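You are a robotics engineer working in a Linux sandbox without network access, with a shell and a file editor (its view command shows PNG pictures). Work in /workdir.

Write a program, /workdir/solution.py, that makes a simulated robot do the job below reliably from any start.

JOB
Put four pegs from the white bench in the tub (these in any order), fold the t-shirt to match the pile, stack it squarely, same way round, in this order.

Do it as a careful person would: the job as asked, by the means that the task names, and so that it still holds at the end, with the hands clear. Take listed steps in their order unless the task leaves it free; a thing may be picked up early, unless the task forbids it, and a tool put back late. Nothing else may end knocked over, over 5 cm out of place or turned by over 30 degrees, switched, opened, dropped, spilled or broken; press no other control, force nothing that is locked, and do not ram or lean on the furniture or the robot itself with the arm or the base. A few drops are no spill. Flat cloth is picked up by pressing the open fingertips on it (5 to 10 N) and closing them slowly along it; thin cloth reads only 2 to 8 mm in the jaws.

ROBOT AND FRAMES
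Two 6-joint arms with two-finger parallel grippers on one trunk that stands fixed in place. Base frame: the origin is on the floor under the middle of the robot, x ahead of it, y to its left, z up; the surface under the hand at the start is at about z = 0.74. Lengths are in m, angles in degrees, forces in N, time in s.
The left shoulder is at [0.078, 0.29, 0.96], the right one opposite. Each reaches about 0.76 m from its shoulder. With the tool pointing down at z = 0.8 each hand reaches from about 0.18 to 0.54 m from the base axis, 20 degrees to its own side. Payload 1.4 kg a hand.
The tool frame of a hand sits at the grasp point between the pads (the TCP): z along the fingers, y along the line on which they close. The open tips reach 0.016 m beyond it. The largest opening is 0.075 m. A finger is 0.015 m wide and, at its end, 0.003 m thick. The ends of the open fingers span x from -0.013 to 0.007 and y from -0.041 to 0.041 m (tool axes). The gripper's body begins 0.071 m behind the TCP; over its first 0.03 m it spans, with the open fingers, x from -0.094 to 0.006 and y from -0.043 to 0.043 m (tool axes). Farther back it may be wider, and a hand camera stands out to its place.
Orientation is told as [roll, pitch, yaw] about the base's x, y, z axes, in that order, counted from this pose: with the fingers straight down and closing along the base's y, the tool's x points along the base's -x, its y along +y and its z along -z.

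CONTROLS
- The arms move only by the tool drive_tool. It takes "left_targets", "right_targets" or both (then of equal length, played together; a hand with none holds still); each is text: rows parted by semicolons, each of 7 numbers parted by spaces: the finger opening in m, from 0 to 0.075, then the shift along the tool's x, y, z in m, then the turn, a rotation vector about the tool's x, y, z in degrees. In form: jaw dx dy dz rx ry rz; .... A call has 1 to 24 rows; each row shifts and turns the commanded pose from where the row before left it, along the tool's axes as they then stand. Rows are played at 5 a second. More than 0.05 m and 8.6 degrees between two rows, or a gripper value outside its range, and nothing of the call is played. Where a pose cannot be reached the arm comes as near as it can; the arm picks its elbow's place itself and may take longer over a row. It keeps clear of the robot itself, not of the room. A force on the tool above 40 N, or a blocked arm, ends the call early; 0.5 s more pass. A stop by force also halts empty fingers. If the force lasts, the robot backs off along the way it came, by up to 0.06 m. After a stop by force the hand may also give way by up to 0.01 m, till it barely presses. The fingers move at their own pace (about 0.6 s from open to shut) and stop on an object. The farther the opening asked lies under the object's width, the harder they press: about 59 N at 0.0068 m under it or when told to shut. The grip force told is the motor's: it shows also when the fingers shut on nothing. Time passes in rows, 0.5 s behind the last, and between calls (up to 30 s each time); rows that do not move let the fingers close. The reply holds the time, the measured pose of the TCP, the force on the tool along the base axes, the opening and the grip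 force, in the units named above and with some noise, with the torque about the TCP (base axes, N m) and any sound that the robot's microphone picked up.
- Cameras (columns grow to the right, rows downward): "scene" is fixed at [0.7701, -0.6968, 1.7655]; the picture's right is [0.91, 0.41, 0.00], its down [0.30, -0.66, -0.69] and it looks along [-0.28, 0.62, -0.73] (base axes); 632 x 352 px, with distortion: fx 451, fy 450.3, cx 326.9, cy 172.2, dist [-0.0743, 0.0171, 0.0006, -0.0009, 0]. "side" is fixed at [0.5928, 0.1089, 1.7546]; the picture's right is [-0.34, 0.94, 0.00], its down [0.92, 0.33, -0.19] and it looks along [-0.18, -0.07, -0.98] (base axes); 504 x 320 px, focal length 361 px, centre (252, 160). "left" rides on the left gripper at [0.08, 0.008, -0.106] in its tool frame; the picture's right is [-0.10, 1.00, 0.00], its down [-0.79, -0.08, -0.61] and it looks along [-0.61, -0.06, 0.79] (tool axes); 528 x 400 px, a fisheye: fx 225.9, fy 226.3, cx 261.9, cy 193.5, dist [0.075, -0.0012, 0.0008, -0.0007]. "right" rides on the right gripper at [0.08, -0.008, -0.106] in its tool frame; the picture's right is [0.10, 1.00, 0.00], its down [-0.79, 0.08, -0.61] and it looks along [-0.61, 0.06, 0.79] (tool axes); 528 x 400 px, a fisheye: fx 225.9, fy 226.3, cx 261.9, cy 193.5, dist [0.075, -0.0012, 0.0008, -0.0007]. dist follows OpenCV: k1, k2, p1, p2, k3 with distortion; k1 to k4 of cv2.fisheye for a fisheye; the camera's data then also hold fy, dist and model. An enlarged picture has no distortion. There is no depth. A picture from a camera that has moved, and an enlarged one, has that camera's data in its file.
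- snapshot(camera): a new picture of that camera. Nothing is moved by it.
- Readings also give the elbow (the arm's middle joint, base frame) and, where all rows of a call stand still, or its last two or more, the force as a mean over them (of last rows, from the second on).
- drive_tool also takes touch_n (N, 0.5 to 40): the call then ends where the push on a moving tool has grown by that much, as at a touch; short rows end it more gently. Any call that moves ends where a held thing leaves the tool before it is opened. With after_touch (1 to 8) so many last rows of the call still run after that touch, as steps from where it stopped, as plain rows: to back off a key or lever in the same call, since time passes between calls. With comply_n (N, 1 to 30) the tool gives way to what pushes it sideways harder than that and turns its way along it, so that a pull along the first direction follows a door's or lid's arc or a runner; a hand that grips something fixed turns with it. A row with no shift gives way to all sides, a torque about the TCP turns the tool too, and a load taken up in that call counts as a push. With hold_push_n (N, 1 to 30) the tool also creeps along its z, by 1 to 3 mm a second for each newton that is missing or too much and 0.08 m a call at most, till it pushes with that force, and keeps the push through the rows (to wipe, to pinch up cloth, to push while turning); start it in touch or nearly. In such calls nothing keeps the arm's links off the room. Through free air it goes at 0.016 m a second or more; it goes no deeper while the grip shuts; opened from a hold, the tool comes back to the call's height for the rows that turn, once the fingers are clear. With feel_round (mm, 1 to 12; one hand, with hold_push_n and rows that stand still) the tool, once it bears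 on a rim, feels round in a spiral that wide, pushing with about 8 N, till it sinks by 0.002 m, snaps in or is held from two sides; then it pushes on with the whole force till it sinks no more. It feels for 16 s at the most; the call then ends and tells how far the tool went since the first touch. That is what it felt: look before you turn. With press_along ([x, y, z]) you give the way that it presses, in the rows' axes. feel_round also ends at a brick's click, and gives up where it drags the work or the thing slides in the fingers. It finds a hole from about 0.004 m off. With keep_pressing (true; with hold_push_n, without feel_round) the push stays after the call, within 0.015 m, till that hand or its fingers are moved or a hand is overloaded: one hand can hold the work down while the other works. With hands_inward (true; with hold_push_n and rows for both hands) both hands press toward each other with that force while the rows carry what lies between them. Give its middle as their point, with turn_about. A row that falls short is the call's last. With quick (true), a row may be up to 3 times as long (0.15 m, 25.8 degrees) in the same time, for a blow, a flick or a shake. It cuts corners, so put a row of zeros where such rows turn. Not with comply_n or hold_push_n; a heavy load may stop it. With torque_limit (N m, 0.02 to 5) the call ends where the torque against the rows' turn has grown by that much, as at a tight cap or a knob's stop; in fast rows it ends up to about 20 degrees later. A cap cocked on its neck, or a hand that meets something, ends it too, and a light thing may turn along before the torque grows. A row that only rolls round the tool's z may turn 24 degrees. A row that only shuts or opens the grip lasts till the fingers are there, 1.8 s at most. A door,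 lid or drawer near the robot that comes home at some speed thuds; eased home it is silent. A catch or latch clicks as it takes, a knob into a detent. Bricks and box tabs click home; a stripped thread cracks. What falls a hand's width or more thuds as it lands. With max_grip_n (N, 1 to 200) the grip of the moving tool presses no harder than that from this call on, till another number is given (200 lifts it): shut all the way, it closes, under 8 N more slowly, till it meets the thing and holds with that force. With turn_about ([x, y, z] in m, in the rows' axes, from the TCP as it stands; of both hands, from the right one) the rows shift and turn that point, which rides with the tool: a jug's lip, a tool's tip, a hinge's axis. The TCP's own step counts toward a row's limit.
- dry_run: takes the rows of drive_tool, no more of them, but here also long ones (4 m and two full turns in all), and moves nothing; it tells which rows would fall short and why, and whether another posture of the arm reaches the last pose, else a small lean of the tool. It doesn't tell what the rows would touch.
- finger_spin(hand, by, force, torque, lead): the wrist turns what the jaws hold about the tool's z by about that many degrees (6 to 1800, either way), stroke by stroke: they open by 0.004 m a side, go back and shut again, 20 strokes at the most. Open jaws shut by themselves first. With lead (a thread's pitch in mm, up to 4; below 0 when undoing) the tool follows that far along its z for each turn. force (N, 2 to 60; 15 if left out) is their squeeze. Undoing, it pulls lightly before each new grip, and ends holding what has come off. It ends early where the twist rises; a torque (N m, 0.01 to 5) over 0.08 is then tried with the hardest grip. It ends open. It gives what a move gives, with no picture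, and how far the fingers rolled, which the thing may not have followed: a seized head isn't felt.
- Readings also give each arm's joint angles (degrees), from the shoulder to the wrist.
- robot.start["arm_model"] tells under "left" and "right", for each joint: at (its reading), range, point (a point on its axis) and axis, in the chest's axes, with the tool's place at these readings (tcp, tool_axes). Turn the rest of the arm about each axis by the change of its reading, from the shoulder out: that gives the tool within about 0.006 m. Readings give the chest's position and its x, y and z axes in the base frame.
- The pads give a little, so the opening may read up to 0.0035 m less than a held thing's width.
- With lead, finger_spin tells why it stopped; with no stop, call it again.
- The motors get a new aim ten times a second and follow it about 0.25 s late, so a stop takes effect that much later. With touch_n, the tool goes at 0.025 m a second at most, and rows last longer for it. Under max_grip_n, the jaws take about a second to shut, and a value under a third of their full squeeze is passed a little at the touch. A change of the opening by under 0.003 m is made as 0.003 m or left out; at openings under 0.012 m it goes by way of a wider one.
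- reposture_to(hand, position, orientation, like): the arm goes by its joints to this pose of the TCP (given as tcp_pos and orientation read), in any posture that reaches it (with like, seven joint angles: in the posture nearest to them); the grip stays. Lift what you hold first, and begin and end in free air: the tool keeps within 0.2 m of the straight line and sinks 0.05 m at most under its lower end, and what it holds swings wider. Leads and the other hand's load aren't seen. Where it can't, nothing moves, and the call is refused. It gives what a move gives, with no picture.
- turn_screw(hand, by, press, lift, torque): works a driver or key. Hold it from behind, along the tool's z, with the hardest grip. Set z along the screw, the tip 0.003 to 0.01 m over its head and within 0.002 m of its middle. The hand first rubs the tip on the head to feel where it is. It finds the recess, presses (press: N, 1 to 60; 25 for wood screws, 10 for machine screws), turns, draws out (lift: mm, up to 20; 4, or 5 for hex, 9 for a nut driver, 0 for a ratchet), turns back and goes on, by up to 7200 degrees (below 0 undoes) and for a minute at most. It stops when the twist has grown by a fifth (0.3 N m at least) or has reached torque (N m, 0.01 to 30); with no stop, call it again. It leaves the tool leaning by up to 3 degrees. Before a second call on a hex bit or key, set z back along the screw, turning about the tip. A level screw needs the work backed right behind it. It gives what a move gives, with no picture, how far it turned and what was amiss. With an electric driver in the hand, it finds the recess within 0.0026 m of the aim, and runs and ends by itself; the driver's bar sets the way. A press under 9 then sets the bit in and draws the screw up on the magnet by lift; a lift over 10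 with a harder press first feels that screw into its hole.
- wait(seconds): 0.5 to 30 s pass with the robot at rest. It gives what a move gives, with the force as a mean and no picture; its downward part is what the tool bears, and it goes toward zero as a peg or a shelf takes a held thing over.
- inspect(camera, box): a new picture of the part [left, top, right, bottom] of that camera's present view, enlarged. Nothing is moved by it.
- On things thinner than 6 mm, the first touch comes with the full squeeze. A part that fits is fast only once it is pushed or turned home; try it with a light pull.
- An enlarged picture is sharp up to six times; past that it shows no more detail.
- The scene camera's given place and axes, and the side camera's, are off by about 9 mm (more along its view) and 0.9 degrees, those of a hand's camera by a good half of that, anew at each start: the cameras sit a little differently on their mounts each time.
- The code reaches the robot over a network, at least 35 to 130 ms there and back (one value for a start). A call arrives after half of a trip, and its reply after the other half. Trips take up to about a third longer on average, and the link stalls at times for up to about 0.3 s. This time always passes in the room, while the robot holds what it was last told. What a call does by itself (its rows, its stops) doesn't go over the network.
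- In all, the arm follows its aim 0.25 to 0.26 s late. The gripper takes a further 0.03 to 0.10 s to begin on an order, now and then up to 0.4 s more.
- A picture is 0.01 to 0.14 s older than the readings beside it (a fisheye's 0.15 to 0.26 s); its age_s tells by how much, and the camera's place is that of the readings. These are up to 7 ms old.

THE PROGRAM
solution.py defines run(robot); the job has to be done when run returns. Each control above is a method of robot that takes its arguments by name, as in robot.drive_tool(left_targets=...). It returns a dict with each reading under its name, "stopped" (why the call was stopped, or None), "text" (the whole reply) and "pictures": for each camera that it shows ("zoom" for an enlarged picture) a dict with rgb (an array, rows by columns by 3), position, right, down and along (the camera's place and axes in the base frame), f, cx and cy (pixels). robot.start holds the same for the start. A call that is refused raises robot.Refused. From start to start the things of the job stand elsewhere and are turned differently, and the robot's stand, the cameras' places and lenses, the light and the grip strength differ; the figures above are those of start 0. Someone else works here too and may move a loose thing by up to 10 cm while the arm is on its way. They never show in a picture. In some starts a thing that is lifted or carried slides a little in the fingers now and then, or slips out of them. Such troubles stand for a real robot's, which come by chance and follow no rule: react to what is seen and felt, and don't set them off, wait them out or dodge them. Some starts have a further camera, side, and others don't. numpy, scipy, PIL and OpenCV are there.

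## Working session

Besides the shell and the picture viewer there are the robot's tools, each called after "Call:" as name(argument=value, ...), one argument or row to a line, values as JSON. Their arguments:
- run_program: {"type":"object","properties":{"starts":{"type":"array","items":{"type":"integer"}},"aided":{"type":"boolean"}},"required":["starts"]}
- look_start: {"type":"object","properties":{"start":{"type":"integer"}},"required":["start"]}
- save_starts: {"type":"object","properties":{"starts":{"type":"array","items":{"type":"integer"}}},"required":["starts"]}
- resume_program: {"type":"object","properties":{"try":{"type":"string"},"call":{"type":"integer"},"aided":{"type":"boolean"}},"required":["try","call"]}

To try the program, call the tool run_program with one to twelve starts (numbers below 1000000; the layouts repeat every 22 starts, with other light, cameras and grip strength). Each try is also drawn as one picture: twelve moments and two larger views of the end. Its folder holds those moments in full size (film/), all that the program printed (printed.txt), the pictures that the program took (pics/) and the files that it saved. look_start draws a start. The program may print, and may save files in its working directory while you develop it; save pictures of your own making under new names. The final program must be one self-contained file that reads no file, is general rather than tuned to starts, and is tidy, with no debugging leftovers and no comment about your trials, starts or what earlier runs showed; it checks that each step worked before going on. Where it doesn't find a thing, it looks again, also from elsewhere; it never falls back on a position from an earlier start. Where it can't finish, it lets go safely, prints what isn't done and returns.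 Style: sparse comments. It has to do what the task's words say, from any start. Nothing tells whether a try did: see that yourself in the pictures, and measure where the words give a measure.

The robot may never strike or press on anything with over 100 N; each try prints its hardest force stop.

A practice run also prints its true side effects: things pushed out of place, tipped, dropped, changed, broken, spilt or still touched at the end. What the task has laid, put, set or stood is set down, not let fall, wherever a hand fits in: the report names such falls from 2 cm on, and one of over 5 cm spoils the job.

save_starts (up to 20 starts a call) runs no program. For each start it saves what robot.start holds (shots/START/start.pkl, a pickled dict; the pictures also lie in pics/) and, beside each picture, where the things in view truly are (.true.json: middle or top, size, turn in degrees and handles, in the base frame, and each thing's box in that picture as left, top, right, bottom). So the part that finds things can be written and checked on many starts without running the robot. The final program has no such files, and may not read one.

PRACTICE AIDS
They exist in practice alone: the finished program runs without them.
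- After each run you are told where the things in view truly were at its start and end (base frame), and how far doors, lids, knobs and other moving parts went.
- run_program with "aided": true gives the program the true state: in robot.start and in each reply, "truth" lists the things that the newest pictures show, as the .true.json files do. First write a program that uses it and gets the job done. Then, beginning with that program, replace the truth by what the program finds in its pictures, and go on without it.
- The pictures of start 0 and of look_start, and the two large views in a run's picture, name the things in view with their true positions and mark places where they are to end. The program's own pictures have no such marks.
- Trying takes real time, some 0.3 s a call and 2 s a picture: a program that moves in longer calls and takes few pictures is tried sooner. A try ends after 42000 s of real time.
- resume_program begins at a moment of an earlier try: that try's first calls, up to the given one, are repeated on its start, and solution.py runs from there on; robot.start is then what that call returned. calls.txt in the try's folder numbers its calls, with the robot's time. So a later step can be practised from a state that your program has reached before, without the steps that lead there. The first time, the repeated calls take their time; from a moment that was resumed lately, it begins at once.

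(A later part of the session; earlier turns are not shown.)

```bash
cd /workdir && cat src/g_shape.py src/h_hold.py src/i_shirt.py
```

```text
# ---------------------------------------------------------------- the shirt's shape

# Places on the flat shirt: toward the collar and to the side, from its middle.
SLEEVE = np.array([0.114, 0.269])
HEM = np.array([-0.23, 0.177])
SIDE = np.array([HEM, (0.033, 0.175), (0.022, 0.211), SLEEVE, (0.189, 0.151), (0.23, 0.055), (0.21, 0.015)])
FOLDED_SIDE = np.array([(HEM[0], PILE_HALF[1]), (0.208, PILE_HALF[1]), *SIDE[-2:]])
MIRROR = np.array([1, -1])
FLAT = outline_of(np.vstack([SIDE, SIDE[::-1] * MIRROR]))
ONE_SIDE_IN = outline_of(np.vstack([FOLDED_SIDE, SIDE[::-1] * MIRROR]))
INSET = 0.03

Pinch = namedtuple("Pinch", "point outward")
Box = namedtuple("Box", "frame half excess fill")


class Shape:
    """The cloth as seen from above."""

    def __init__(self, grid, mask):
        self.cells, self.area = grid.xy[mask], mask.sum() * grid.step ** 2
        self.outline = grid.outline(mask)
        self.points = self.outline.points
        bend = ndimage.gaussian_filter1d(self.bend(3), 0.7, mode="wrap")
        self.corners = np.flatnonzero((bend == ndimage.maximum_filter1d(bend, 7, mode="wrap")) & (bend > 24))

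    def bend(self, reach):
        """How sharply the outline turns at each point, over so many centimetres either way."""
        points = self.points
        return wrap(heading(np.roll(points, -reach, 0) - points) - heading(points - np.roll(points, reach, 0)))

    def pinch(self, corner):
        outward = heading(corner - self.cells[norm(self.cells - corner) < 0.06].mean(0))
        return Pinch(corner - (INSET - 0.006) * way(outward), outward)

    def corner_near(self, place):
        corners = self.points[self.corners]
        return corners[np.argmin(norm(corners - place))]

    def edges(self):
        """Pairs of corners, each with how promising it is: far apart, sharp, and with the cloth to one side."""
        bend = self.bend(5)
        for i, j in itertools.combinations(self.corners, 2):
            pair = self.points[[i, j]]
            split = (Frame(pair[0], heading(pair[1] - pair[0])).local(self.cells[::9])[:, 1] > 0).mean()
            crossing = min(split, 1 - split) * np.clip((self.area - 0.04) / 0.03, 0, 1)
            yield min(norm(pair[0] - pair[1]), 0.38) + np.minimum(bend[[i, j]], 95).sum() / 500 - 0.6 * crossing, pair

    def hems(self):
        """The pairs of corners that could be the ends of the hem, each with how unlike one it is."""
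        bend, count = self.bend(8), len(self.points)
        for i, j in itertools.permutations(self.corners, 2):
            edge = self.points[(i + np.arange((j - i) % count + 1)) % count]
            length, bow = abs(Frame(edge[0], heading(edge[-1] - edge[0])).local(edge)).max(0)
            flaws = np.r_[(length - 0.34) / 0.1, bow / 0.035, (bend[[i, j]] - 88) / 32]
            if abs(flaws).max() < 1 and length < 0.39:
                yield norm(flaws), self.points[[i, j]]


def squared(shape, yaw):
    """The rectangle that the cloth's four sides mostly keep to, headed about this way."""
    best = None
    for trial in yaw + np.arange(-40, 40.1, 1):
        local = Frame((0, 0), trial).local(shape.points)
        sides = np.round((heading(shape.outline.normals) - trial) / 90).astype(int) % 4
        depth = (local * way(90 * sides)).sum(1)
        lines = np.array([np.median(np.r_[depth[sides == k], (local @ way(90 * k)).max()]) for k in range(4)])
        misfit = np.minimum(abs(depth - lines[sides]), 0.02).mean()
        if best is None or misfit < best[0]:
            best = misfit, Frame(Frame((0, 0), trial).world((lines[:2] - lines[2:]) / 2), trial), (lines[:2] + lines[2:]) / 2
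    _, frame, half = best
    inside = (abs(frame.local(shape.cells)) < half).all(1).mean()
    return Box(frame, half, (abs(frame.local(shape.points)) - half).max(), shape.area * inside / (4 * half.prod()))
# ---------------------------------------------------------------- holding cloth

PINCH_JAW = 0.042
PINCH_DEPTH = 0.012
CLOTH_READS = 0.0012


class Miss(Failure):
    """A step failed before it had changed anything."""


def swivel(pair):
    """How far the line between the two hands is turned from straight across."""
    return wrap(heading(pair[0] - pair[1]) - 90)


def abreast(xy, z, span, turned=0.0):
    """Places for the two hands on either side of a point."""
    return at(np.asarray(xy) + np.outer([0.5, -0.5], span * way(90 + turned)), np.asarray(z, float))


def arc(first, last, height, count=6):
    """A course over a bow of this height."""
    angles = np.linspace(0, np.pi, count + 1)[1:]
    return [first + (last - first) * (1 - np.cos(a)) / 2 + np.outer(height, UP) * np.sin(a) for a in angles]


def leaving(course, away=(0, 0)):
    return [*course, course[-1] + at(away, 0.05), course[-1] + at(away, 0.12)]


class Hold:
    """Both hands' pinch on the cloth. A course lists pairs of places for the left and the right fingertips."""

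    def __init__(self, body, pinches, course, firm=LEVEL, floor=BENCH, jaw=PINCH_JAW):
        points, outward = (np.array(column, float) for column in zip(*pinches))
        self.body, self.jaw, self.twist, self.plan = body, jaw, outward - 90 - swivel(points), None
        for ahead, flips in ((course[-1:], (0, 180)), (course, (0,))):
            closing = way(self.twist + 90 + swivel(points))
            spots = points + closing * jaw / 2 * np.clip(1.5 * (closing * way(outward)).sum(1, keepdims=True), -1, 1)
            steps = [(at(spots, floor + 0.11), LOOSE, SUPPLE), (at(spots, floor + 0.035), LOOSE, STIFF),
                     (at(spots, floor - PINCH_DEPTH), firm, RIGID), (at(points, floor - PINCH_DEPTH), LOOSE, RIGID)]
            if not V.get("anchor", 1): steps[3] = (steps[2][0], LOOSE, RIGID)  #DEV
            plan = self.through(steps + [(pair, LOOSE, SUPPLE) for pair in ahead], jaw, flips)
            if not plan:
                return
            self.twist = np.array([yaw_of(plan.poses[h][2]) for h in HANDS]) - swivel(points)
        self.approach, self.plan = (Plan(plan.cost, {h: plan.poses[h][part] for h in HANDS}) for part in np.s_[:4, 4:])

    def through(self, steps, jaw, flips=(0,)):
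        return self.body.plan({h: [Station(pair[i], self.twist[i] + swivel(pair), firm, tie) for pair, firm, tie in steps]
                               for i, h in enumerate(HANDS)}, jaw, flips)

    def onward(self, course):
        """A plan for a further course, from where the hands are."""
        plan = self.through([(pair, LOOSE, SUPPLE) for pair in course], 0.03)
        if not plan:
            raise Failure("the hands cannot carry the cloth there")
        return plan

    def tips(self):
        return np.array([self.body.tip(h) for h in HANDS])

    def gripping(self):
        return min(self.body.width(h) for h in HANDS) > CLOTH_READS

    def pinch(self):
        """Presses the inner finger on the cloth, and sweeps the edge up against it with the outer one."""
        plan = self.approach
        move = Move(self.body).begin(plan, self.jaw).take(plan, 1, speed=0.25).take(plan, 2, speed=0.08).pause(1)
        move.take(plan, 3, speed=0.028, jaw=0).pause(1).play()
        log("pinched", self.tips().tolist(), [self.body.width(h) for h in HANDS], [self.body.force(h)[2] for h in HANDS])  #DEV
        held("pinch")  #DEV
        if not self.gripping():
            raise Miss("the fingers missed the cloth")

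    def release(self, move, plan):
        """Ends a movement by opening the fingers and leaving by the last two stations of its plan."""
        move.pause(1).grip(HANDS, 0.028, 2).pause(1).take(plan, -2, speed=0.14).take(plan, -1, speed=0.3).park().play()
# ---------------------------------------------------------------- spreading and folding

HANG = np.array([0.42, 1.23])
FLING = np.array([0.69, 1.21])
WIDEST = 0.54
FOLDING_LANE = 0.08
SLEEVE_GRIP = SLEEVE - INSET * way(77)
HEM_GRIP = HEM - INSET * way(135)


class Shirt:
    """Takes the shirt from loose, through one side and both sides folded in, to a packet."""

    def __init__(self, bench):
        self.bench, self.body = bench, bench.body
        self.stage, self.held, self.kind = "loose", None, None
        self.dice = np.random.default_rng(0)

    def work(self):
        """One step, chosen by how the shirt lies after the last one."""
        shape, stage = Shape(self.bench.grid, self.bench.shirt), self.stage
        self.stage = "loose"
        try:
            if stage == "one side" and (found := self.one_side_in(shape)):
                self.fold_far_side(*found)
            elif stage == "strip" and (found := self.strip(shape)):
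                self.fold_in_half(found)
            else:
                self.spread(shape)
        except Miss:
            self.stage = stage
            raise

    def lane(self):
        """The y on which the shirt is laid out, between the pile and the tub."""
        return np.clip(self.bench.pile.world(corners_of(PILE_HALF))[:, 1].max() + 0.3, 0.02, 0.08)

    def print_shows(self):
        grid = Grid((0.2, -0.4), (0.85, 0.4), 0.005)
        white, ochre = (footprint(self.bench.sights, colour, grid, [BENCH + 0.008]) for colour in ("white", "ochre"))
        inner = self.bench.grid.sample(morph(self.bench.shirt, cv2.MORPH_ERODE, 5), grid.xy) > 0.5
        return ((white + ochre > 0.5) & inner).sum() * grid.step ** 2 > 0.0006

    def just_held(self, pair):
        return self.held is not None and norm(pair[:, None] - self.held).min(1).max() < 0.075

    def choices(self, shape):
        """Kinds of hold with their two corners, the most telling first."""
        found = [match for pattern in (FLAT, ONE_SIDE_IN) for match in matches(shape.outline, pattern, 6)]
        expected = [self.kind == "hem" and self.just_held(match.frame.world([HEM, HEM * MIRROR])) for match in found]
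        match, expected = max(zip(found, expected), key=lambda pair: pair[0].score + 0.25 * pair[1])
        log("match", match.score, expected, match.frame.origin, match.frame.yaw, shape.area)  #DEV
        draw(match.frame.world(FLAT.points))  #DEV
        if match.score + 0.25 * expected > 0.75:
            sleeves, hems = (match.frame.world([place, place * MIRROR]) for place in (SLEEVE, HEM))
            for kind, places in [("side", pair) for pair in zip(sleeves, hems)] + [("hem", hems)]:
                pair = np.array([shape.corner_near(place) for place in places])
                if (norm(pair - places) < [0.14 if expected else 0.065, 0.065]).all():
                    yield kind, pair
        for flaw, pair in sorted(shape.hems(), key=lambda hem: hem[0]):
            if shape.area > 0.07 and flaw < self.dice.uniform(0.8, 1.6) and not self.just_held(pair):
                yield "hem", pair
        for _, pair in sorted(shape.edges(), key=lambda edge: 0.25 * self.just_held(edge[1]) - self.dice.normal(edge[0], 0.03)):
            yield "any", pair

    def spread(self, shape):
        """Takes two corners, lets the shirt hang from them and lays it out."""
        for kind, pair in self.choices(shape):
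            lane = FOLDING_LANE if kind == "side" else self.lane()
            pair = pair if kind == "side" or abs(swivel(pair)) < 90 else pair[::-1]
            pinches = [shape.pinch(corner) for corner in pair]
            points = np.array([pinch.point for pinch in pinches])
            if abs(swivel(points)) > 125 or (self.bench.edge.local(points)[:, 0] < 0.012).any():
                continue
            span, heights = min(norm(points[0] - points[1]), WIDEST), HANG[1] + np.zeros(2)
            if kind == "side":
                span, heights = min(span, SLEEVE_GRIP[0] - HEM_GRIP[0]), heights + [0.06, -0.025]
            hold = Hold(self.body, pinches, [at(points, BENCH + 0.1),
                                             abreast((points.mean(0) + [HANG[0], lane]) / 2, 1.04, span, swivel(points) / 2),
                                             abreast([HANG[0], lane], heights, span)])
            log("choice", kind, points.tolist(), hold.plan and hold.plan.cost)  #DEV
            if hold.plan:
                draw(points, kind, self.bench)  #DEV
                hold.pinch()
                self.held, self.kind = None, kind
                Move(self.body).take(hold.plan, 0, speed=0.25).take(hold.plan, 1, 2, speed=0.4).play()
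                held("hang")  #DEV
                return self.lay_by_side(hold, span) if kind == "side" else self.lay_out(hold, self.stretch(hold, span), kind)
        raise Failure("no two corners of the shirt are within reach")

    def stretch(self, hold, span):
        """Parts the hands until they lag behind, which shows that the cloth is taut; tells that span."""
        while True:
            reached = norm(np.subtract(*hold.tips()))
            log("stretch", span, reached)  #DEV
            if span - reached > 0.027 or span >= WIDEST or not hold.gripping():
                return reached - 0.35 * max(span - reached, 0)
            span += 0.06
            Move(self.body).take(hold.onward([abreast([HANG[0], self.lane()], HANG[1], span)]), 0).play()

    def lay_out(self, hold, span, kind):
        lane = self.lane()
        end = max(self.bench.near(lane + np.array([-0.2, 0.2])).max() + (0.05 if kind == "hem" else 0.025), 0.3 if kind == "hem" else 0.26)
        course = [abreast([x, lane], z, span) for x, z in (FLING, (0.55, 1.0), (end + 0.07, 0.82), (end, BENCH + 0.02))]
        plan = hold.onward(leaving(course))
        self.held = course[-1][:, :2]
        hold.release(Move(self.body).take(plan, 0, speed=0.5).take(plan, 1, 2, speed=0.45).take(plan, 3, speed=0.25), plan)

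    def lay_by_side(self, hold, span):
        """Lays the shirt crosswise by a sleeve and a hem corner, and folds that side in without letting go."""
        crease = max(self.bench.near(FOLDING_LANE + np.array([-0.23, 0.23])).max(), 0.285)
        y = FOLDING_LANE + SLEEVE_GRIP[0] - np.array([0, span])
        flaps = np.array([SLEEVE_GRIP[1], HEM_GRIP[1]]) - PILE_HALF[1]
        steps = [([0.69, 0.69], [1.28, 1.195]), ([0.56, 0.57], [1.08, 1.0]),
                 ([crease - 0.01, crease + 0.025], [0.94, 0.86]), ([crease - 0.042, crease - 0.008], [0.925, 0.845]),
                 (crease + 0.1 * flaps, BENCH + 0.012 + flaps), (crease + 0.55 * flaps, BENCH + 0.015 + 0.65 * flaps),
                 (crease + flaps - 0.008, BENCH + 0.03 + 0 * flaps)]
        plan = hold.onward(leaving([np.c_[x, y, z] for x, z in steps], (0.02, 0)))
        hold.release(Move(self.body).take(plan, 0, speed=0.47).take(plan, 1, 2, speed=0.28).take(plan, 3, speed=0.08)
                     .take(plan, 4, 6, speed=0.2), plan)
        self.stage = "one side"

    def one_side_in(self, shape):
        """The shirt's frame and its near crease at hem and collar, if it lies face down with one side neatly in."""
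        match = matches(shape.outline, ONE_SIDE_IN, 4)[0]
        local = match.frame.local(shape.points)
        edge = local[(local[:, 1] > 0.05) & (abs(local[:, 0] + 0.01) < 0.19)]
        if match.score < 0.9 or abs(match.frame.yaw - 90) > 30 or len(edge) < 20:
            log("one side: no", match.score)  #DEV
            return None
        line = np.polyfit(*edge.T, 1)
        creases = np.polyval(line, [SLEEVE_GRIP[0], HEM_GRIP[0]])
        log("one side", match.score, match.frame.origin, match.frame.yaw, creases, abs(np.polyval(line, edge[:, 0]) - edge[:, 1]).max(), self.print_shows())  #DEV
        if abs(creases - PILE_HALF[1]).max() > 0.025 or self.print_shows():
            return None
        return match.frame, creases

    def fold_far_side(self, frame, creases):
        grips = np.array([SLEEVE_GRIP, HEM_GRIP]) * MIRROR
        lines = creases - 2 * PILE_HALF[1]
        ends = np.c_[grips[:, 0], 2 * lines - grips[:, 1] - V.get("allow", 0.025)]
        first, last = at(frame.world(grips), BENCH + 0.005), at(frame.world(ends), BENCH + 0.035)
        pinches = [Pinch(point, frame.yaw - angle) for point, angle in zip(first[:, :2], (77, 135))]
        draw(frame.world(ONE_SIDE_IN.points))  #DEV
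        self.fold(pinches, arc(first, last, 0.35 * norm(last - first)))
        self.stage = "strip"

    def fold(self, pinches, course, **manner):
        hold = Hold(self.body, pinches, leaving(course, 0.015 * unit((course[-1] - course[0])[:, :2])), **manner)
        draw([pinch.point for pinch in pinches], "fold", self.bench)  #DEV
        if not hold.plan:
            raise Failure("the hands cannot reach to fold")
        hold.pinch()
        hold.release(Move(self.body).take(hold.plan, 0, -3, speed=0.24), hold.plan)

    def strip(self, shape):
        box = squared(shape, 90)
        log("strip", box.frame.origin, box.frame.yaw, box.half, box.excess, box.fill)  #DEV
        return box if (abs(box.half - [0.222, PILE_HALF[1]]) < [0.03, 0.028]).all() and box.excess < 0.04 else None

    def fold_in_half(self, strip):
        """Lays the hem end over onto the shoulders."""
        frame, (length, width) = strip.frame, strip.half
        grips = np.array([[0.028 - length, side * (width - 0.03)] for side in (-1, 1)])
        first = at(frame.world(grips * [1, 1.06]), BENCH + 0.005)
        last = first + at(frame.axes[0] * (2 * length - 0.06), 0.035)
        pinches = [Pinch(frame.world(grip), frame.yaw + 90 * np.sign(grip[1])) for grip in grips]
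        draw(frame.world(corners_of(strip.half)))  #DEV
        self.fold(pinches, arc(first, last, [0.12, 0.12]), firm=SQUARE, jaw=0.05)
        self.stage = "packet"

    def packet(self):
        """The folded shirt's rectangle, if it is as neat and as large as those of the pile."""
        box = squared(Shape(self.bench.grid, self.bench.shirt), 90)
        log("packet", box.frame.origin, box.frame.yaw, box.half, box.excess, box.fill)  #DEV
        return box if abs(box.half - PILE_HALF).max() < 0.02 and box.excess < 0.025 else None
```

```bash
cd /workdir && cat src/j_stack.py src/e_bench.py exp/e8.py exp/devlib.py
```

```text
# ---------------------------------------------------------------- stacking

PACKET_THICKNESS = 0.025
# A pushed pile follows the fingers best when a point this far ahead of its middle runs straight ahead.
PUSH_PIVOT = 0.07


class Stack:
    """Draws the pile within reach of both hands, lays the packet on it, and pushes it back to its place."""

    def __init__(self, bench):
        self.bench, self.body = bench, bench.body
        self.home = None
        self.laid = False

    def berth(self, packet):
        home = self.home or self.bench.pile
        extent = abs(corners_of(PILE_HALF) @ self.bench.pile.axes).max(0)
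        y = packet.frame.world(corners_of(packet.half))[:, 1].min() - 0.035 - extent[1]
        x = home.origin[0] + (y - home.origin[1]) * home.axes[1, 0] / home.axes[1, 1]
        return np.array([max(np.clip(x, 0.36, 0.43), self.bench.near(y) + extent[0]), y])

    def draw_pile(self, goal):
        """Slides the bare pile with the fingertips pressed on its middle."""
        pile = self.bench.pile
        self.home = self.home or pile
        self.body.room.boxes.pop("pile", None)
        steps = [(0, 0.07), (0, 0.012), (0, -0.016), (0.5, -0.016), (1, -0.016), (1, 0.07)]
        shift = goal - pile.origin + 0.01 * unit(goal - pile.origin)
        plan = self.body.plan({"right": [Station(at(pile.origin + share * shift, PILE_TOP + up), 0, LEVEL, STIFF)
                                         for share, up in steps]}, OPEN)
        if not plan:
            raise Failure("the pile cannot be reached")
        draw([pile.origin, goal], "draw", self.bench)  #DEV
        self.bench.pile_goal = Frame(goal, pile.yaw)
        Move(self.body).begin(plan, OPEN).take(plan, 1, speed=0.2).take(plan, 2, speed=0.045).take(plan, 3, 4, speed=0.15) \
            .pause(1).take(plan, 5, speed=0.2).park().play()

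    def carrying(self, packet):
        """The hold on the packet's shoulders that turns it face up on the way to the pile."""
        frame, pile = packet.frame, self.bench.pile
        grip = packet.half - V.get("inset", [0.035, 0.032])
        pinches = [Pinch(frame.world(grip * [1, side]), frame.yaw + V.get("angle", 60) * side) for side in (-1, 1)]
        span, turned = 2 * grip[1] + 0.008, wrap(frame.yaw - 180)
        course = [abreast(frame.world([grip[0] - back, 0]), BENCH + up, span, turned) for back, up in ((0.01, 0.08), (0.09, 0.19))]
        course.append(abreast((frame.origin + pile.world([-0.1, 0])) / 2, PILE_TOP + 0.27, span, (turned + pile.yaw) / 2))
        course += [abreast(pile.world([grip[0] - back, 0]), PILE_TOP + up, span, pile.yaw)
                   for back, up in ((0.22, 0.255), (0.215, 0.215), (0.145, 0.145), (0.065, 0.075), (0, 0.022))]
        return Hold(self.body, pinches, leaving(course, 0.012 * pile.axes[0]), jaw=0.066)

    def lay_packet(self, packet):
        hold = self.carrying(packet)
        if not hold.plan:
            raise Failure("the hands cannot carry the folded shirt to the pile")
        draw(packet.frame.world(corners_of(packet.half)), "carry", self.bench)  #DEV
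        hold.pinch()
        Move(self.body).take(hold.plan, 0, 3, speed=0.22).play()
        held("carry")  #DEV
        if not hold.gripping():
            raise Failure("the folded shirt slipped out")
        self.laid, self.bench.pile_top = True, PILE_TOP + PACKET_THICKNESS
        hold.release(Move(self.body).take(hold.plan, 4, -3, speed=0.16), hold.plan)

    def is_home(self, tolerance):
        corners = corners_of(PILE_HALF)
        return not self.home or abs(self.home.local(self.bench.pile.world(corners)) - corners).max() < tolerance

    def pushing(self, side):
        """A plan for pushing on one side of the pile with both fingertips, along a curve that ends at its place."""
        pile, home = (Frame(frame.origin, frame.yaw + 90 * side) for frame in (self.bench.pile, self.home))
        first, spin = pile.world([PUSH_PIVOT, 0]), wrap(home.yaw - pile.yaw)
        short = 0.03 if norm(home.origin - pile.origin) > 0.12 else 0
        shift = home.world([PUSH_PIVOT - short, 0]) - first
        aside = wrap(heading(shift) - pile.yaw - spin / 2)
        drift, most = np.clip(aside, -8, 8), min(45, 150 * norm(shift))
        share = np.linspace(0, 1, 3 + int(norm(shift) / 0.06))
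        yaws = pile.yaw + spin * share + np.clip((aside - drift) * np.pi / 2, -most, most) * np.sin(np.pi * share)
        track = np.vstack([[0, 0], np.cumsum(way((yaws[1:] + yaws[:-1]) / 2 + drift), 0)])
        track = first + track * (shift @ home.axes[0]) / (track[-1] @ home.axes[0])
        steps = [(0, 0.04, 0.11), (0, 0.035, 0.012)] + [(k, 0.004, 0.012) for k in range(len(track))] + [(-1, 0.035, 0.02), (-1, 0.045, 0.11)]
        return self.body.plan({"right": [
            Station(at(track[k] - way(yaws[k]) * (PUSH_PIVOT + PILE_HALF[side % 2] + off), BENCH + up), yaws[k],
                    SUPPLE if up > 0.1 else (0.6, 0.08, 0.6), STIFF, 32 * way(yaws[k])) for k, off, up in steps]}, OPEN)

    def push_home(self):
        pile = self.bench.pile
        self.body.room.boxes.pop("pile", None)
        for side in np.argsort(-way(90 * np.arange(4)) @ pile.local(self.home.origin))[:2]:
            plan = self.pushing(side)
            log("push", side, plan and plan.cost, self.home.local(pile.origin), pile.yaw - self.home.yaw)  #DEV
            if priced(plan, 0, 60):
                draw(self.home.world(corners_of(PILE_HALF)))  #DEV
                draw([tip_of(pose)[:2] for pose in plan.poses["right"]], "push", self.bench)  #DEV
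                self.bench.pile_goal = self.home
                return Move(self.body).begin(plan, OPEN).take(plan, 1, speed=0.17).take(plan, 2, speed=0.05) \
                    .take(plan, 3, -3, speed=0.1).pause(1).take(plan, -2, -1, speed=0.2).park().play()
        raise Failure("the pile cannot be pushed back to its place")
# ---------------------------------------------------------------- what lies on the bench

PEG_HALF = np.array([0.039, 0.009])
TUB_HALF = np.array([0.065, 0.055])
TUB_RIM = BENCH + 0.05
PILE_HALF = np.array([0.118, 0.105])
PILE_TOP = BENCH + 0.041
PRINT_PLACE = -0.04


def distance_to(points, frame, half):
    return norm(np.maximum(abs(frame.local(points)) - half, 0))


class Bench:
    """Where the pegs, the tub, the pile and the shirt were seen last."""

    def __init__(self, body):
        self.body = body
        self.eyes = Eyes(body)
        self.grid = Grid((0.08, -0.86), (0.9, 0.68), 0.003)
        self.edge = Frame((0.16, 0), 0)
        self.sights, self.pegs = [], []
        self.tub = self.pile = self.pile_goal = self.shirt = None
        self.pile_top, self.pile_fit = PILE_TOP, 0.0

    def survey(self):
        """Parks the arms and looks at the whole bench with every camera."""
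        self.body.park()
        self.sights = self.eyes.overview()
        self.find_things()

    def get_bearings(self):
        """The first survey, with a round of closer looks that calibrates the cameras and the arms."""
        self.survey()
        marks = at([thing.origin for thing in self.find_pegs() + [self.tub] if thing] or [(0.5, 0)], BENCH)
        closer = []
        for sight in self.sights[-2:]:
            for joints in self.eyes.viewpoints(sight, marks, 6):
                Move(self.body).swing({sight.name: joints, OTHER[sight.name]: PARK}).pause(4).play()
                closer.append(self.eyes.look(sight.name))
        self.survey()
        self.eyes.calibrate(self.sights + closer)
        log("bias", [self.body.arm[h].bias for h in HANDS])  #DEV
        self.find_edge()
        self.find_things()

    def look_closer(self, hand, xy, yaw=None, height=0.27):
        """A picture by one hand from above a place, or from as near to it as the arm gets."""
        arm = self.body.arm[hand]
        xy = arm.base + unit(xy - arm.base) * np.clip(norm(xy - arm.base) + 0.03, 0.3, 0.62)
        plan = self.body.plan({hand: [Station(at(xy, BENCH + height), arm.bearing(xy) if yaw is None else yaw, SUPPLE)]})
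        if not plan:
            raise Failure("the hand cannot get there to look")
        Move(self.body).begin(plan, 0.02).pause(3).play()
        return self.eyes.look(hand)

    def search(self):
        """Looks over the bench from other places too."""
        self.survey()
        for hand in HANDS:
            for x, y in ((0.3, 0.05), (0.6, 0.1), (0.55, 0.36), (0.32, 0.36)):
                with contextlib.suppress(Failure):
                    self.sights.append(self.look_closer(hand, np.array([x, y if hand == "left" else -1.5 * y])))
        self.find_things()

    def near(self, y):
        """The x at which the bench begins."""
        return (self.edge.axes[0] @ self.edge.origin - self.edge.axes[0, 1] * np.asarray(y)) / self.edge.axes[0, 0]

    def find_edge(self):
        floor, white = (footprint(self.sights, colour, self.grid, [BENCH]) > 0.5 for colour in ("floor", "white"))
        points = self.grid.xy[1:-4][floor[:-5] & ~floor[1:-4] & morph(white, cv2.MORPH_OPEN, 5)[5:]]
        points = points[(points[:, 1] > -0.65) & (points[:, 1] < 0.4) & (points[:, 0] < 0.6)]
        best = 50
        for yaw in np.arange(-60, 60.1, 1):
            depth = np.sort(points @ way(yaw))
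            support = np.searchsorted(depth, depth + 0.01) - np.arange(len(depth))
            if len(depth) and support.max() > best:
                best, self.edge = support.max(), Frame(way(yaw) * (depth[support.argmax()] + 0.007), yaw)
        log("edge", self.edge.origin, self.edge.yaw, best)  #DEV

    def find_things(self):
        grid, room = self.grid, self.body.room
        self.find_pile()
        cloth = morph(footprint(self.sights, "garment", grid, [BENCH + 0.009]) > 0.55, cv2.MORPH_OPEN, 1)
        loose = cloth & ~grid.within(self.pile, PILE_HALF + 0.025) if self.pile else cloth
        self.shirt = next(map(filled, grid.blobs(loose, 0.008)), None)
        self.tub = self.tub and self.find_tub(Grid(self.tub.origin - 0.12, self.tub.origin + 0.12, 0.003)) or self.find_tub(grid)
        for name in ("tub", "pile", "shirt"):
            room.boxes.pop(name, None)
        if self.tub:
            room.boxes["tub"] = self.tub, TUB_HALF, BENCH, TUB_RIM
            room.wall = max(room.wall, self.tub.origin[1] + 0.075)
        if self.pile:
            room.boxes["pile"] = self.pile, PILE_HALF, BENCH, self.pile_top
        log("seen", [(n, f.origin, round(f.yaw)) for n, f in [("tub", self.tub), ("pile", self.pile)] if f], self.pile_fit)  #DEV

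    def find_pegs(self):
        grid = self.grid
        red = morph(footprint(self.sights, "peg", grid, [BENCH + 0.009]) > 0.4, cv2.MORPH_CLOSE, 1)
        red &= self.edge.local(grid.xy)[..., 0] > -0.03
        if self.tub:
            red &= ~grid.within(self.tub, TUB_HALF - 0.004)
        self.pegs = [self.peg_in(blob) for blob in grid.blobs(red, 0.0005)]
        self.body.room.wall = max([self.body.room.wall] + [peg.origin[1] + 0.075 for peg in self.pegs])
        log("pegs", [(f.origin, round(f.yaw)) for f in self.pegs])  #DEV
        return self.pegs

    def peg_in(self, blob):
        box, (length, width) = box_of(self.grid.xy[blob])
        if length < 0.1 and width < 0.033:
            return box
        return matches(self.grid.outline(blob), outline_of(corners_of(PEG_HALF)), 3)[0].frame

    def find_tub(self, grid):
        yellow = footprint(self.sights, "tub", grid, [TUB_RIM - 0.025, TUB_RIM]) > 0.55
        for blob in grid.blobs(morph(yellow & (self.edge.local(grid.xy)[..., 0] > -0.03), cv2.MORPH_CLOSE, 3), 0.005):
            box, size = box_of(grid.xy[blob])
            if abs(size - 2 * TUB_HALF).max() < 0.025 and blob.sum() == blob[1:-1, 1:-1].sum():
                return box
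        return None

    def fit_pile(self, guess):
        """Moves the pattern of a folded shirt (cloth, print, bare bench around) to where the pictures suit it best."""
        grid = Grid(guess.origin - 0.25, guess.origin + 0.25, 0.005)
        cloth = 2 * footprint(self.sights, "cloth", grid, [self.pile_top - 0.012], 0.5) - 1
        points = Grid((-0.15, -0.135), (0.151, 0.136), 0.015).xy.reshape(-1, 2)
        beyond, printed = (abs(points) - PILE_HALF).max(1), (abs(points - [PRINT_PLACE, 0]) < [0.058, 0.07]).all(1)
        pattern = np.where(printed, -0.5, np.clip(-beyond / 0.008, -1, 1))
        nudges, frame = np.array(list(itertools.product((0, -1, 1), repeat=3))), guess
        for size in (0.02, 0.014, 0.01, 0.007, 0.004, 0.002):
            frames = [Frame(frame.origin + size * nudge[:2], frame.yaw + 400 * size * nudge[2]) for nudge in nudges]
            blurred = cv2.GaussianBlur(cloth, (0, 0), 1 + 100 * size)
            frame = frames[np.argmax(grid.sample(blurred, [f.world(points) for f in frames]) @ pattern)]
        return grid.sample(cloth, frame.world(points)) @ pattern / abs(pattern).sum(), frame

    def find_pile(self):
        """Follows the pile from where it was, or finds it by its print; its frame points from the fold to the collar."""
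        fits = [self.fit_pile(guess) for guess in (self.pile, self.pile_goal) if guess]
        self.pile_goal = None
        if all(fit < 0.7 for fit, _ in fits):
            prints = []
            for mark in (mark for sight in self.sights for mark in sight.marks(["print"])):
                if all(norm(mark.frame.origin - other.origin) > 0.05 for other in prints):
                    prints.append(mark.frame)
            guesses = [Frame(f.origin - PRINT_PLACE * way(f.yaw + side), f.yaw + side) for f in prints for side in (90, -90)]
            fits += [self.fit_pile(guess) for guess in guesses
                     if not self.pile or abs(wrap(guess.yaw - self.pile.yaw)) < 60]
        self.pile_fit, frame = max(fits, key=lambda fit: fit[0], default=(0, None))
        if self.pile_fit > 0.5:
            self.pile = frame

    def free_spot(self, wish, radius, pegs, weights=(1, 1)):
        """The clear place within the left arm's easy reach that is nearest to the wish."""
        spots = Grid((0.3, -0.05), (0.56, 0.381), 0.01).xy.reshape(-1, 2)
        gaps = [self.edge.local(spots)[:, 0]] + [distance_to(spots, peg, PEG_HALF) for peg in pegs]
        if self.shirt is not None:
            gaps.append(cKDTree(self.grid.xy[self.shirt][::7]).query(spots)[0])
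        if "tub" in self.body.room.boxes:
            gaps.append(distance_to(spots, self.tub, TUB_HALF))
        return spots[np.argmin(norm((spots - wish) * weights) + 50 * np.maximum(radius - np.min(gaps, 0), 0))]

    def tub_has_moved(self, hand):
        """Whether the hand's camera shows bare bench where the tub was seen."""
        grid = Grid(self.tub.origin - 0.1, self.tub.origin + 0.1, 0.004)
        white, clear, tub = self.eyes.look(hand).map(("white", "clear", "tub"), grid, TUB_RIM - 0.015)
        log("tub moved?", (white * clear * (1 - tub))[grid.within(self.tub, TUB_HALF - 0.008)].mean())  #DEV
        return (white * clear * (1 - tub))[grid.within(self.tub, TUB_HALF - 0.008)].mean() > 0.12
def let_go(b):
    high=[h for h in HANDS if b.tip(h)[2]>.82 and b.jaw[h]==0 and b.width(h)>CLOTH_READS]
    if high:
        p=b.plan({h:[Station([x,.03+SIGN[h]*.12,z],b.arm[h].bearing([x,0])) for x,z in((.6,1.15),(.4,.77))] for h in HANDS},.03)
        Move(b).begin(p).take(p,1,speed=.35).attempt()
    m=Move(b);low=[h for h in HANDS if b.tip(h)[2]<.86]
    if low: m.grip(low,.04).pause(2).follow({h:[(m.last(h)[0]+UP*.08-at(way(b.arm[h].bearing(b.tip(h))),0)*.015,m.last(h)[1])] for h in low},.2).attempt(max_grip_n=200)
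def run(robot):
    robot=Spy(robot); b=Body(robot); B=Bench(b); P=Pegs(B); S=Shirt(B); K=Stack(B); _S['eyes']=B.eyes
    V.update(variant(robot)); log('variant',V)
    if 'BOT' in globals() and not BOT.pegs: B.survey();B.find_edge()
    else: B.get_bearings()
    if not B.pile: B.search()
    pickle.dump((_S['model'],B.eyes.errors,[b.arm[h].bias for h in HANDS],B.edge.origin,B.edge.yaw,B.pile.origin,B.pile.yaw),open('state.pkl','wb'))
    for k in range(9):
        try:
            if B.find_pegs(): P.store_one()
            elif P.tub_in_the_way(): P.mind_heap();P.set_tub_aside()
            else: break
        except Failure as e:
            log('FAIL',e); let_go(b)
        B.survey()
    pushes=0
    for k in range(STEPS):
        if time.time()-_T0>LIMIT: break
        try:
            if K.laid:
                if K.is_home(.01) or pushes>2: break
                pushes+=1;K.push_home()
            elif S.stage=='packet':
                pk=S.packet() or squared(Shape(B.grid,B.shirt),90)
                if norm(B.pile.origin-K.berth(pk))>.04: K.draw_pile(K.berth(pk))
                else: K.lay_packet(pk)
            else: S.work()
        except Failure as e:
            log('FAIL',e); let_go(b)
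        except Exception:
            log('FAIL',traceback.format_exc()); let_go(b); break
        B.survey()
    draw(B.pile.world(corners_of(PILE_HALF)),'end',B)
    log('END',k,S.stage,K.laid,BOT.score() if 'BOT' in globals() else '')
V={};STEPS=16;LIMIT=7000
def variant(robot):
    if 'BOT' in globals(): return {}
    L=[0,2,6,7,8,10,11,12,14,16,17,19];s=which(robot);k=L.index(s) if s in L else 1
    return dict(anchor=k%4>0,angle=[60,90][k%2],allow=[.03,.02,.01][k%3])
import time, traceback, pickle
np.set_printoptions(precision=3,suppress=True,linewidth=200)
_T0=time.time(); _S={'t':0,'n':0,'truth':None,'lines':[]}
def _f(x):
    if isinstance(x,(float,np.floating)): return round(float(x),4)
    if isinstance(x,(list,tuple)): return [_f(y) for y in x]
    return x
def log(*a):
    with open('log.txt','a') as f: print('[%d %.0fs %.0f]'%(_S['n'],_S['t'],time.time()-_T0),*map(_f,a),file=f)
class Spy:
    def __init__(s,r):
        s.r=r; s.start=dict(r.start); s.Refused=r.Refused; _S['truth']=r.start.get('truth'); _S['robot']=s
        _S['model']=s.start.get('arm_model')
    def __getattr__(s,k):
        def f(**kw):
            _S['n']+=1
            o=getattr(s.r,k)(**kw)
            _S['t']=o.get('time_s',_S['t'])
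            if 'truth' in o and any(t['name']=='teal t-shirt' for t in o['truth']): _S['truth']=o['truth']
            for l in o['text'].split('\n'):
                if k in('drive_tool','wait','reposture_to') and not l.startswith(('left_','right_','chest','time_s')) and l and 'allow a turn' not in l and 'stops so far' not in l: log('  >',l[:150])
            return o
        return f
_REC=[]
def keep(name,now):
    if len(_REC)<20 and 'BOT' not in globals():
        _REC.append((name,{k:v for k,v in now.items() if k not in('pictures','truth')},now['pictures'][name]))
        if len(_REC)==20: pickle.dump((dict(_REC[0][1],arm_model=_S['model']),_REC),open('rec.pkl','wb'))
def shirt():
    t=[t for t in _S['truth'] or [] if t['name']=='teal t-shirt']; return t[0] if t else None
def _dump(label,sights,**more):
    V=[dict({k:v for k,v in s.__dict__.items() if k not in('masks','colour')},clear=np.packbits(s.masks['clear']>0)) for s in sights]
    with open('steps.pkl','ab') as f: pickle.dump(dict(label=label,n=_S['n'],t=_S['t'],sights=V,lines=_S['lines'],truth=shirt(),**more),f)
    _S['lines']=[]
def draw(points,label=None,bench=None):
    _S['lines'].append(np.array(points))
    if label:
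        _dump(label,bench.sights,pile=bench.pile and(bench.pile.origin,bench.pile.yaw),outline=None if bench.shirt is None else bench.grid.outline(bench.shirt).points)
        t=shirt()
        if t: log('truth',{k:v for k,v in t.items() if k not in('name','centre','corners','box')})
def held(tag):
    if 'BOT' in globals(): log(tag,[BOT.held(h) for h in HANDS])
    if tag!='pinch': _dump(tag,[_S['eyes'].look(c) for c in (['scene'] if tag=='hang' else ['scene','right'])])
```

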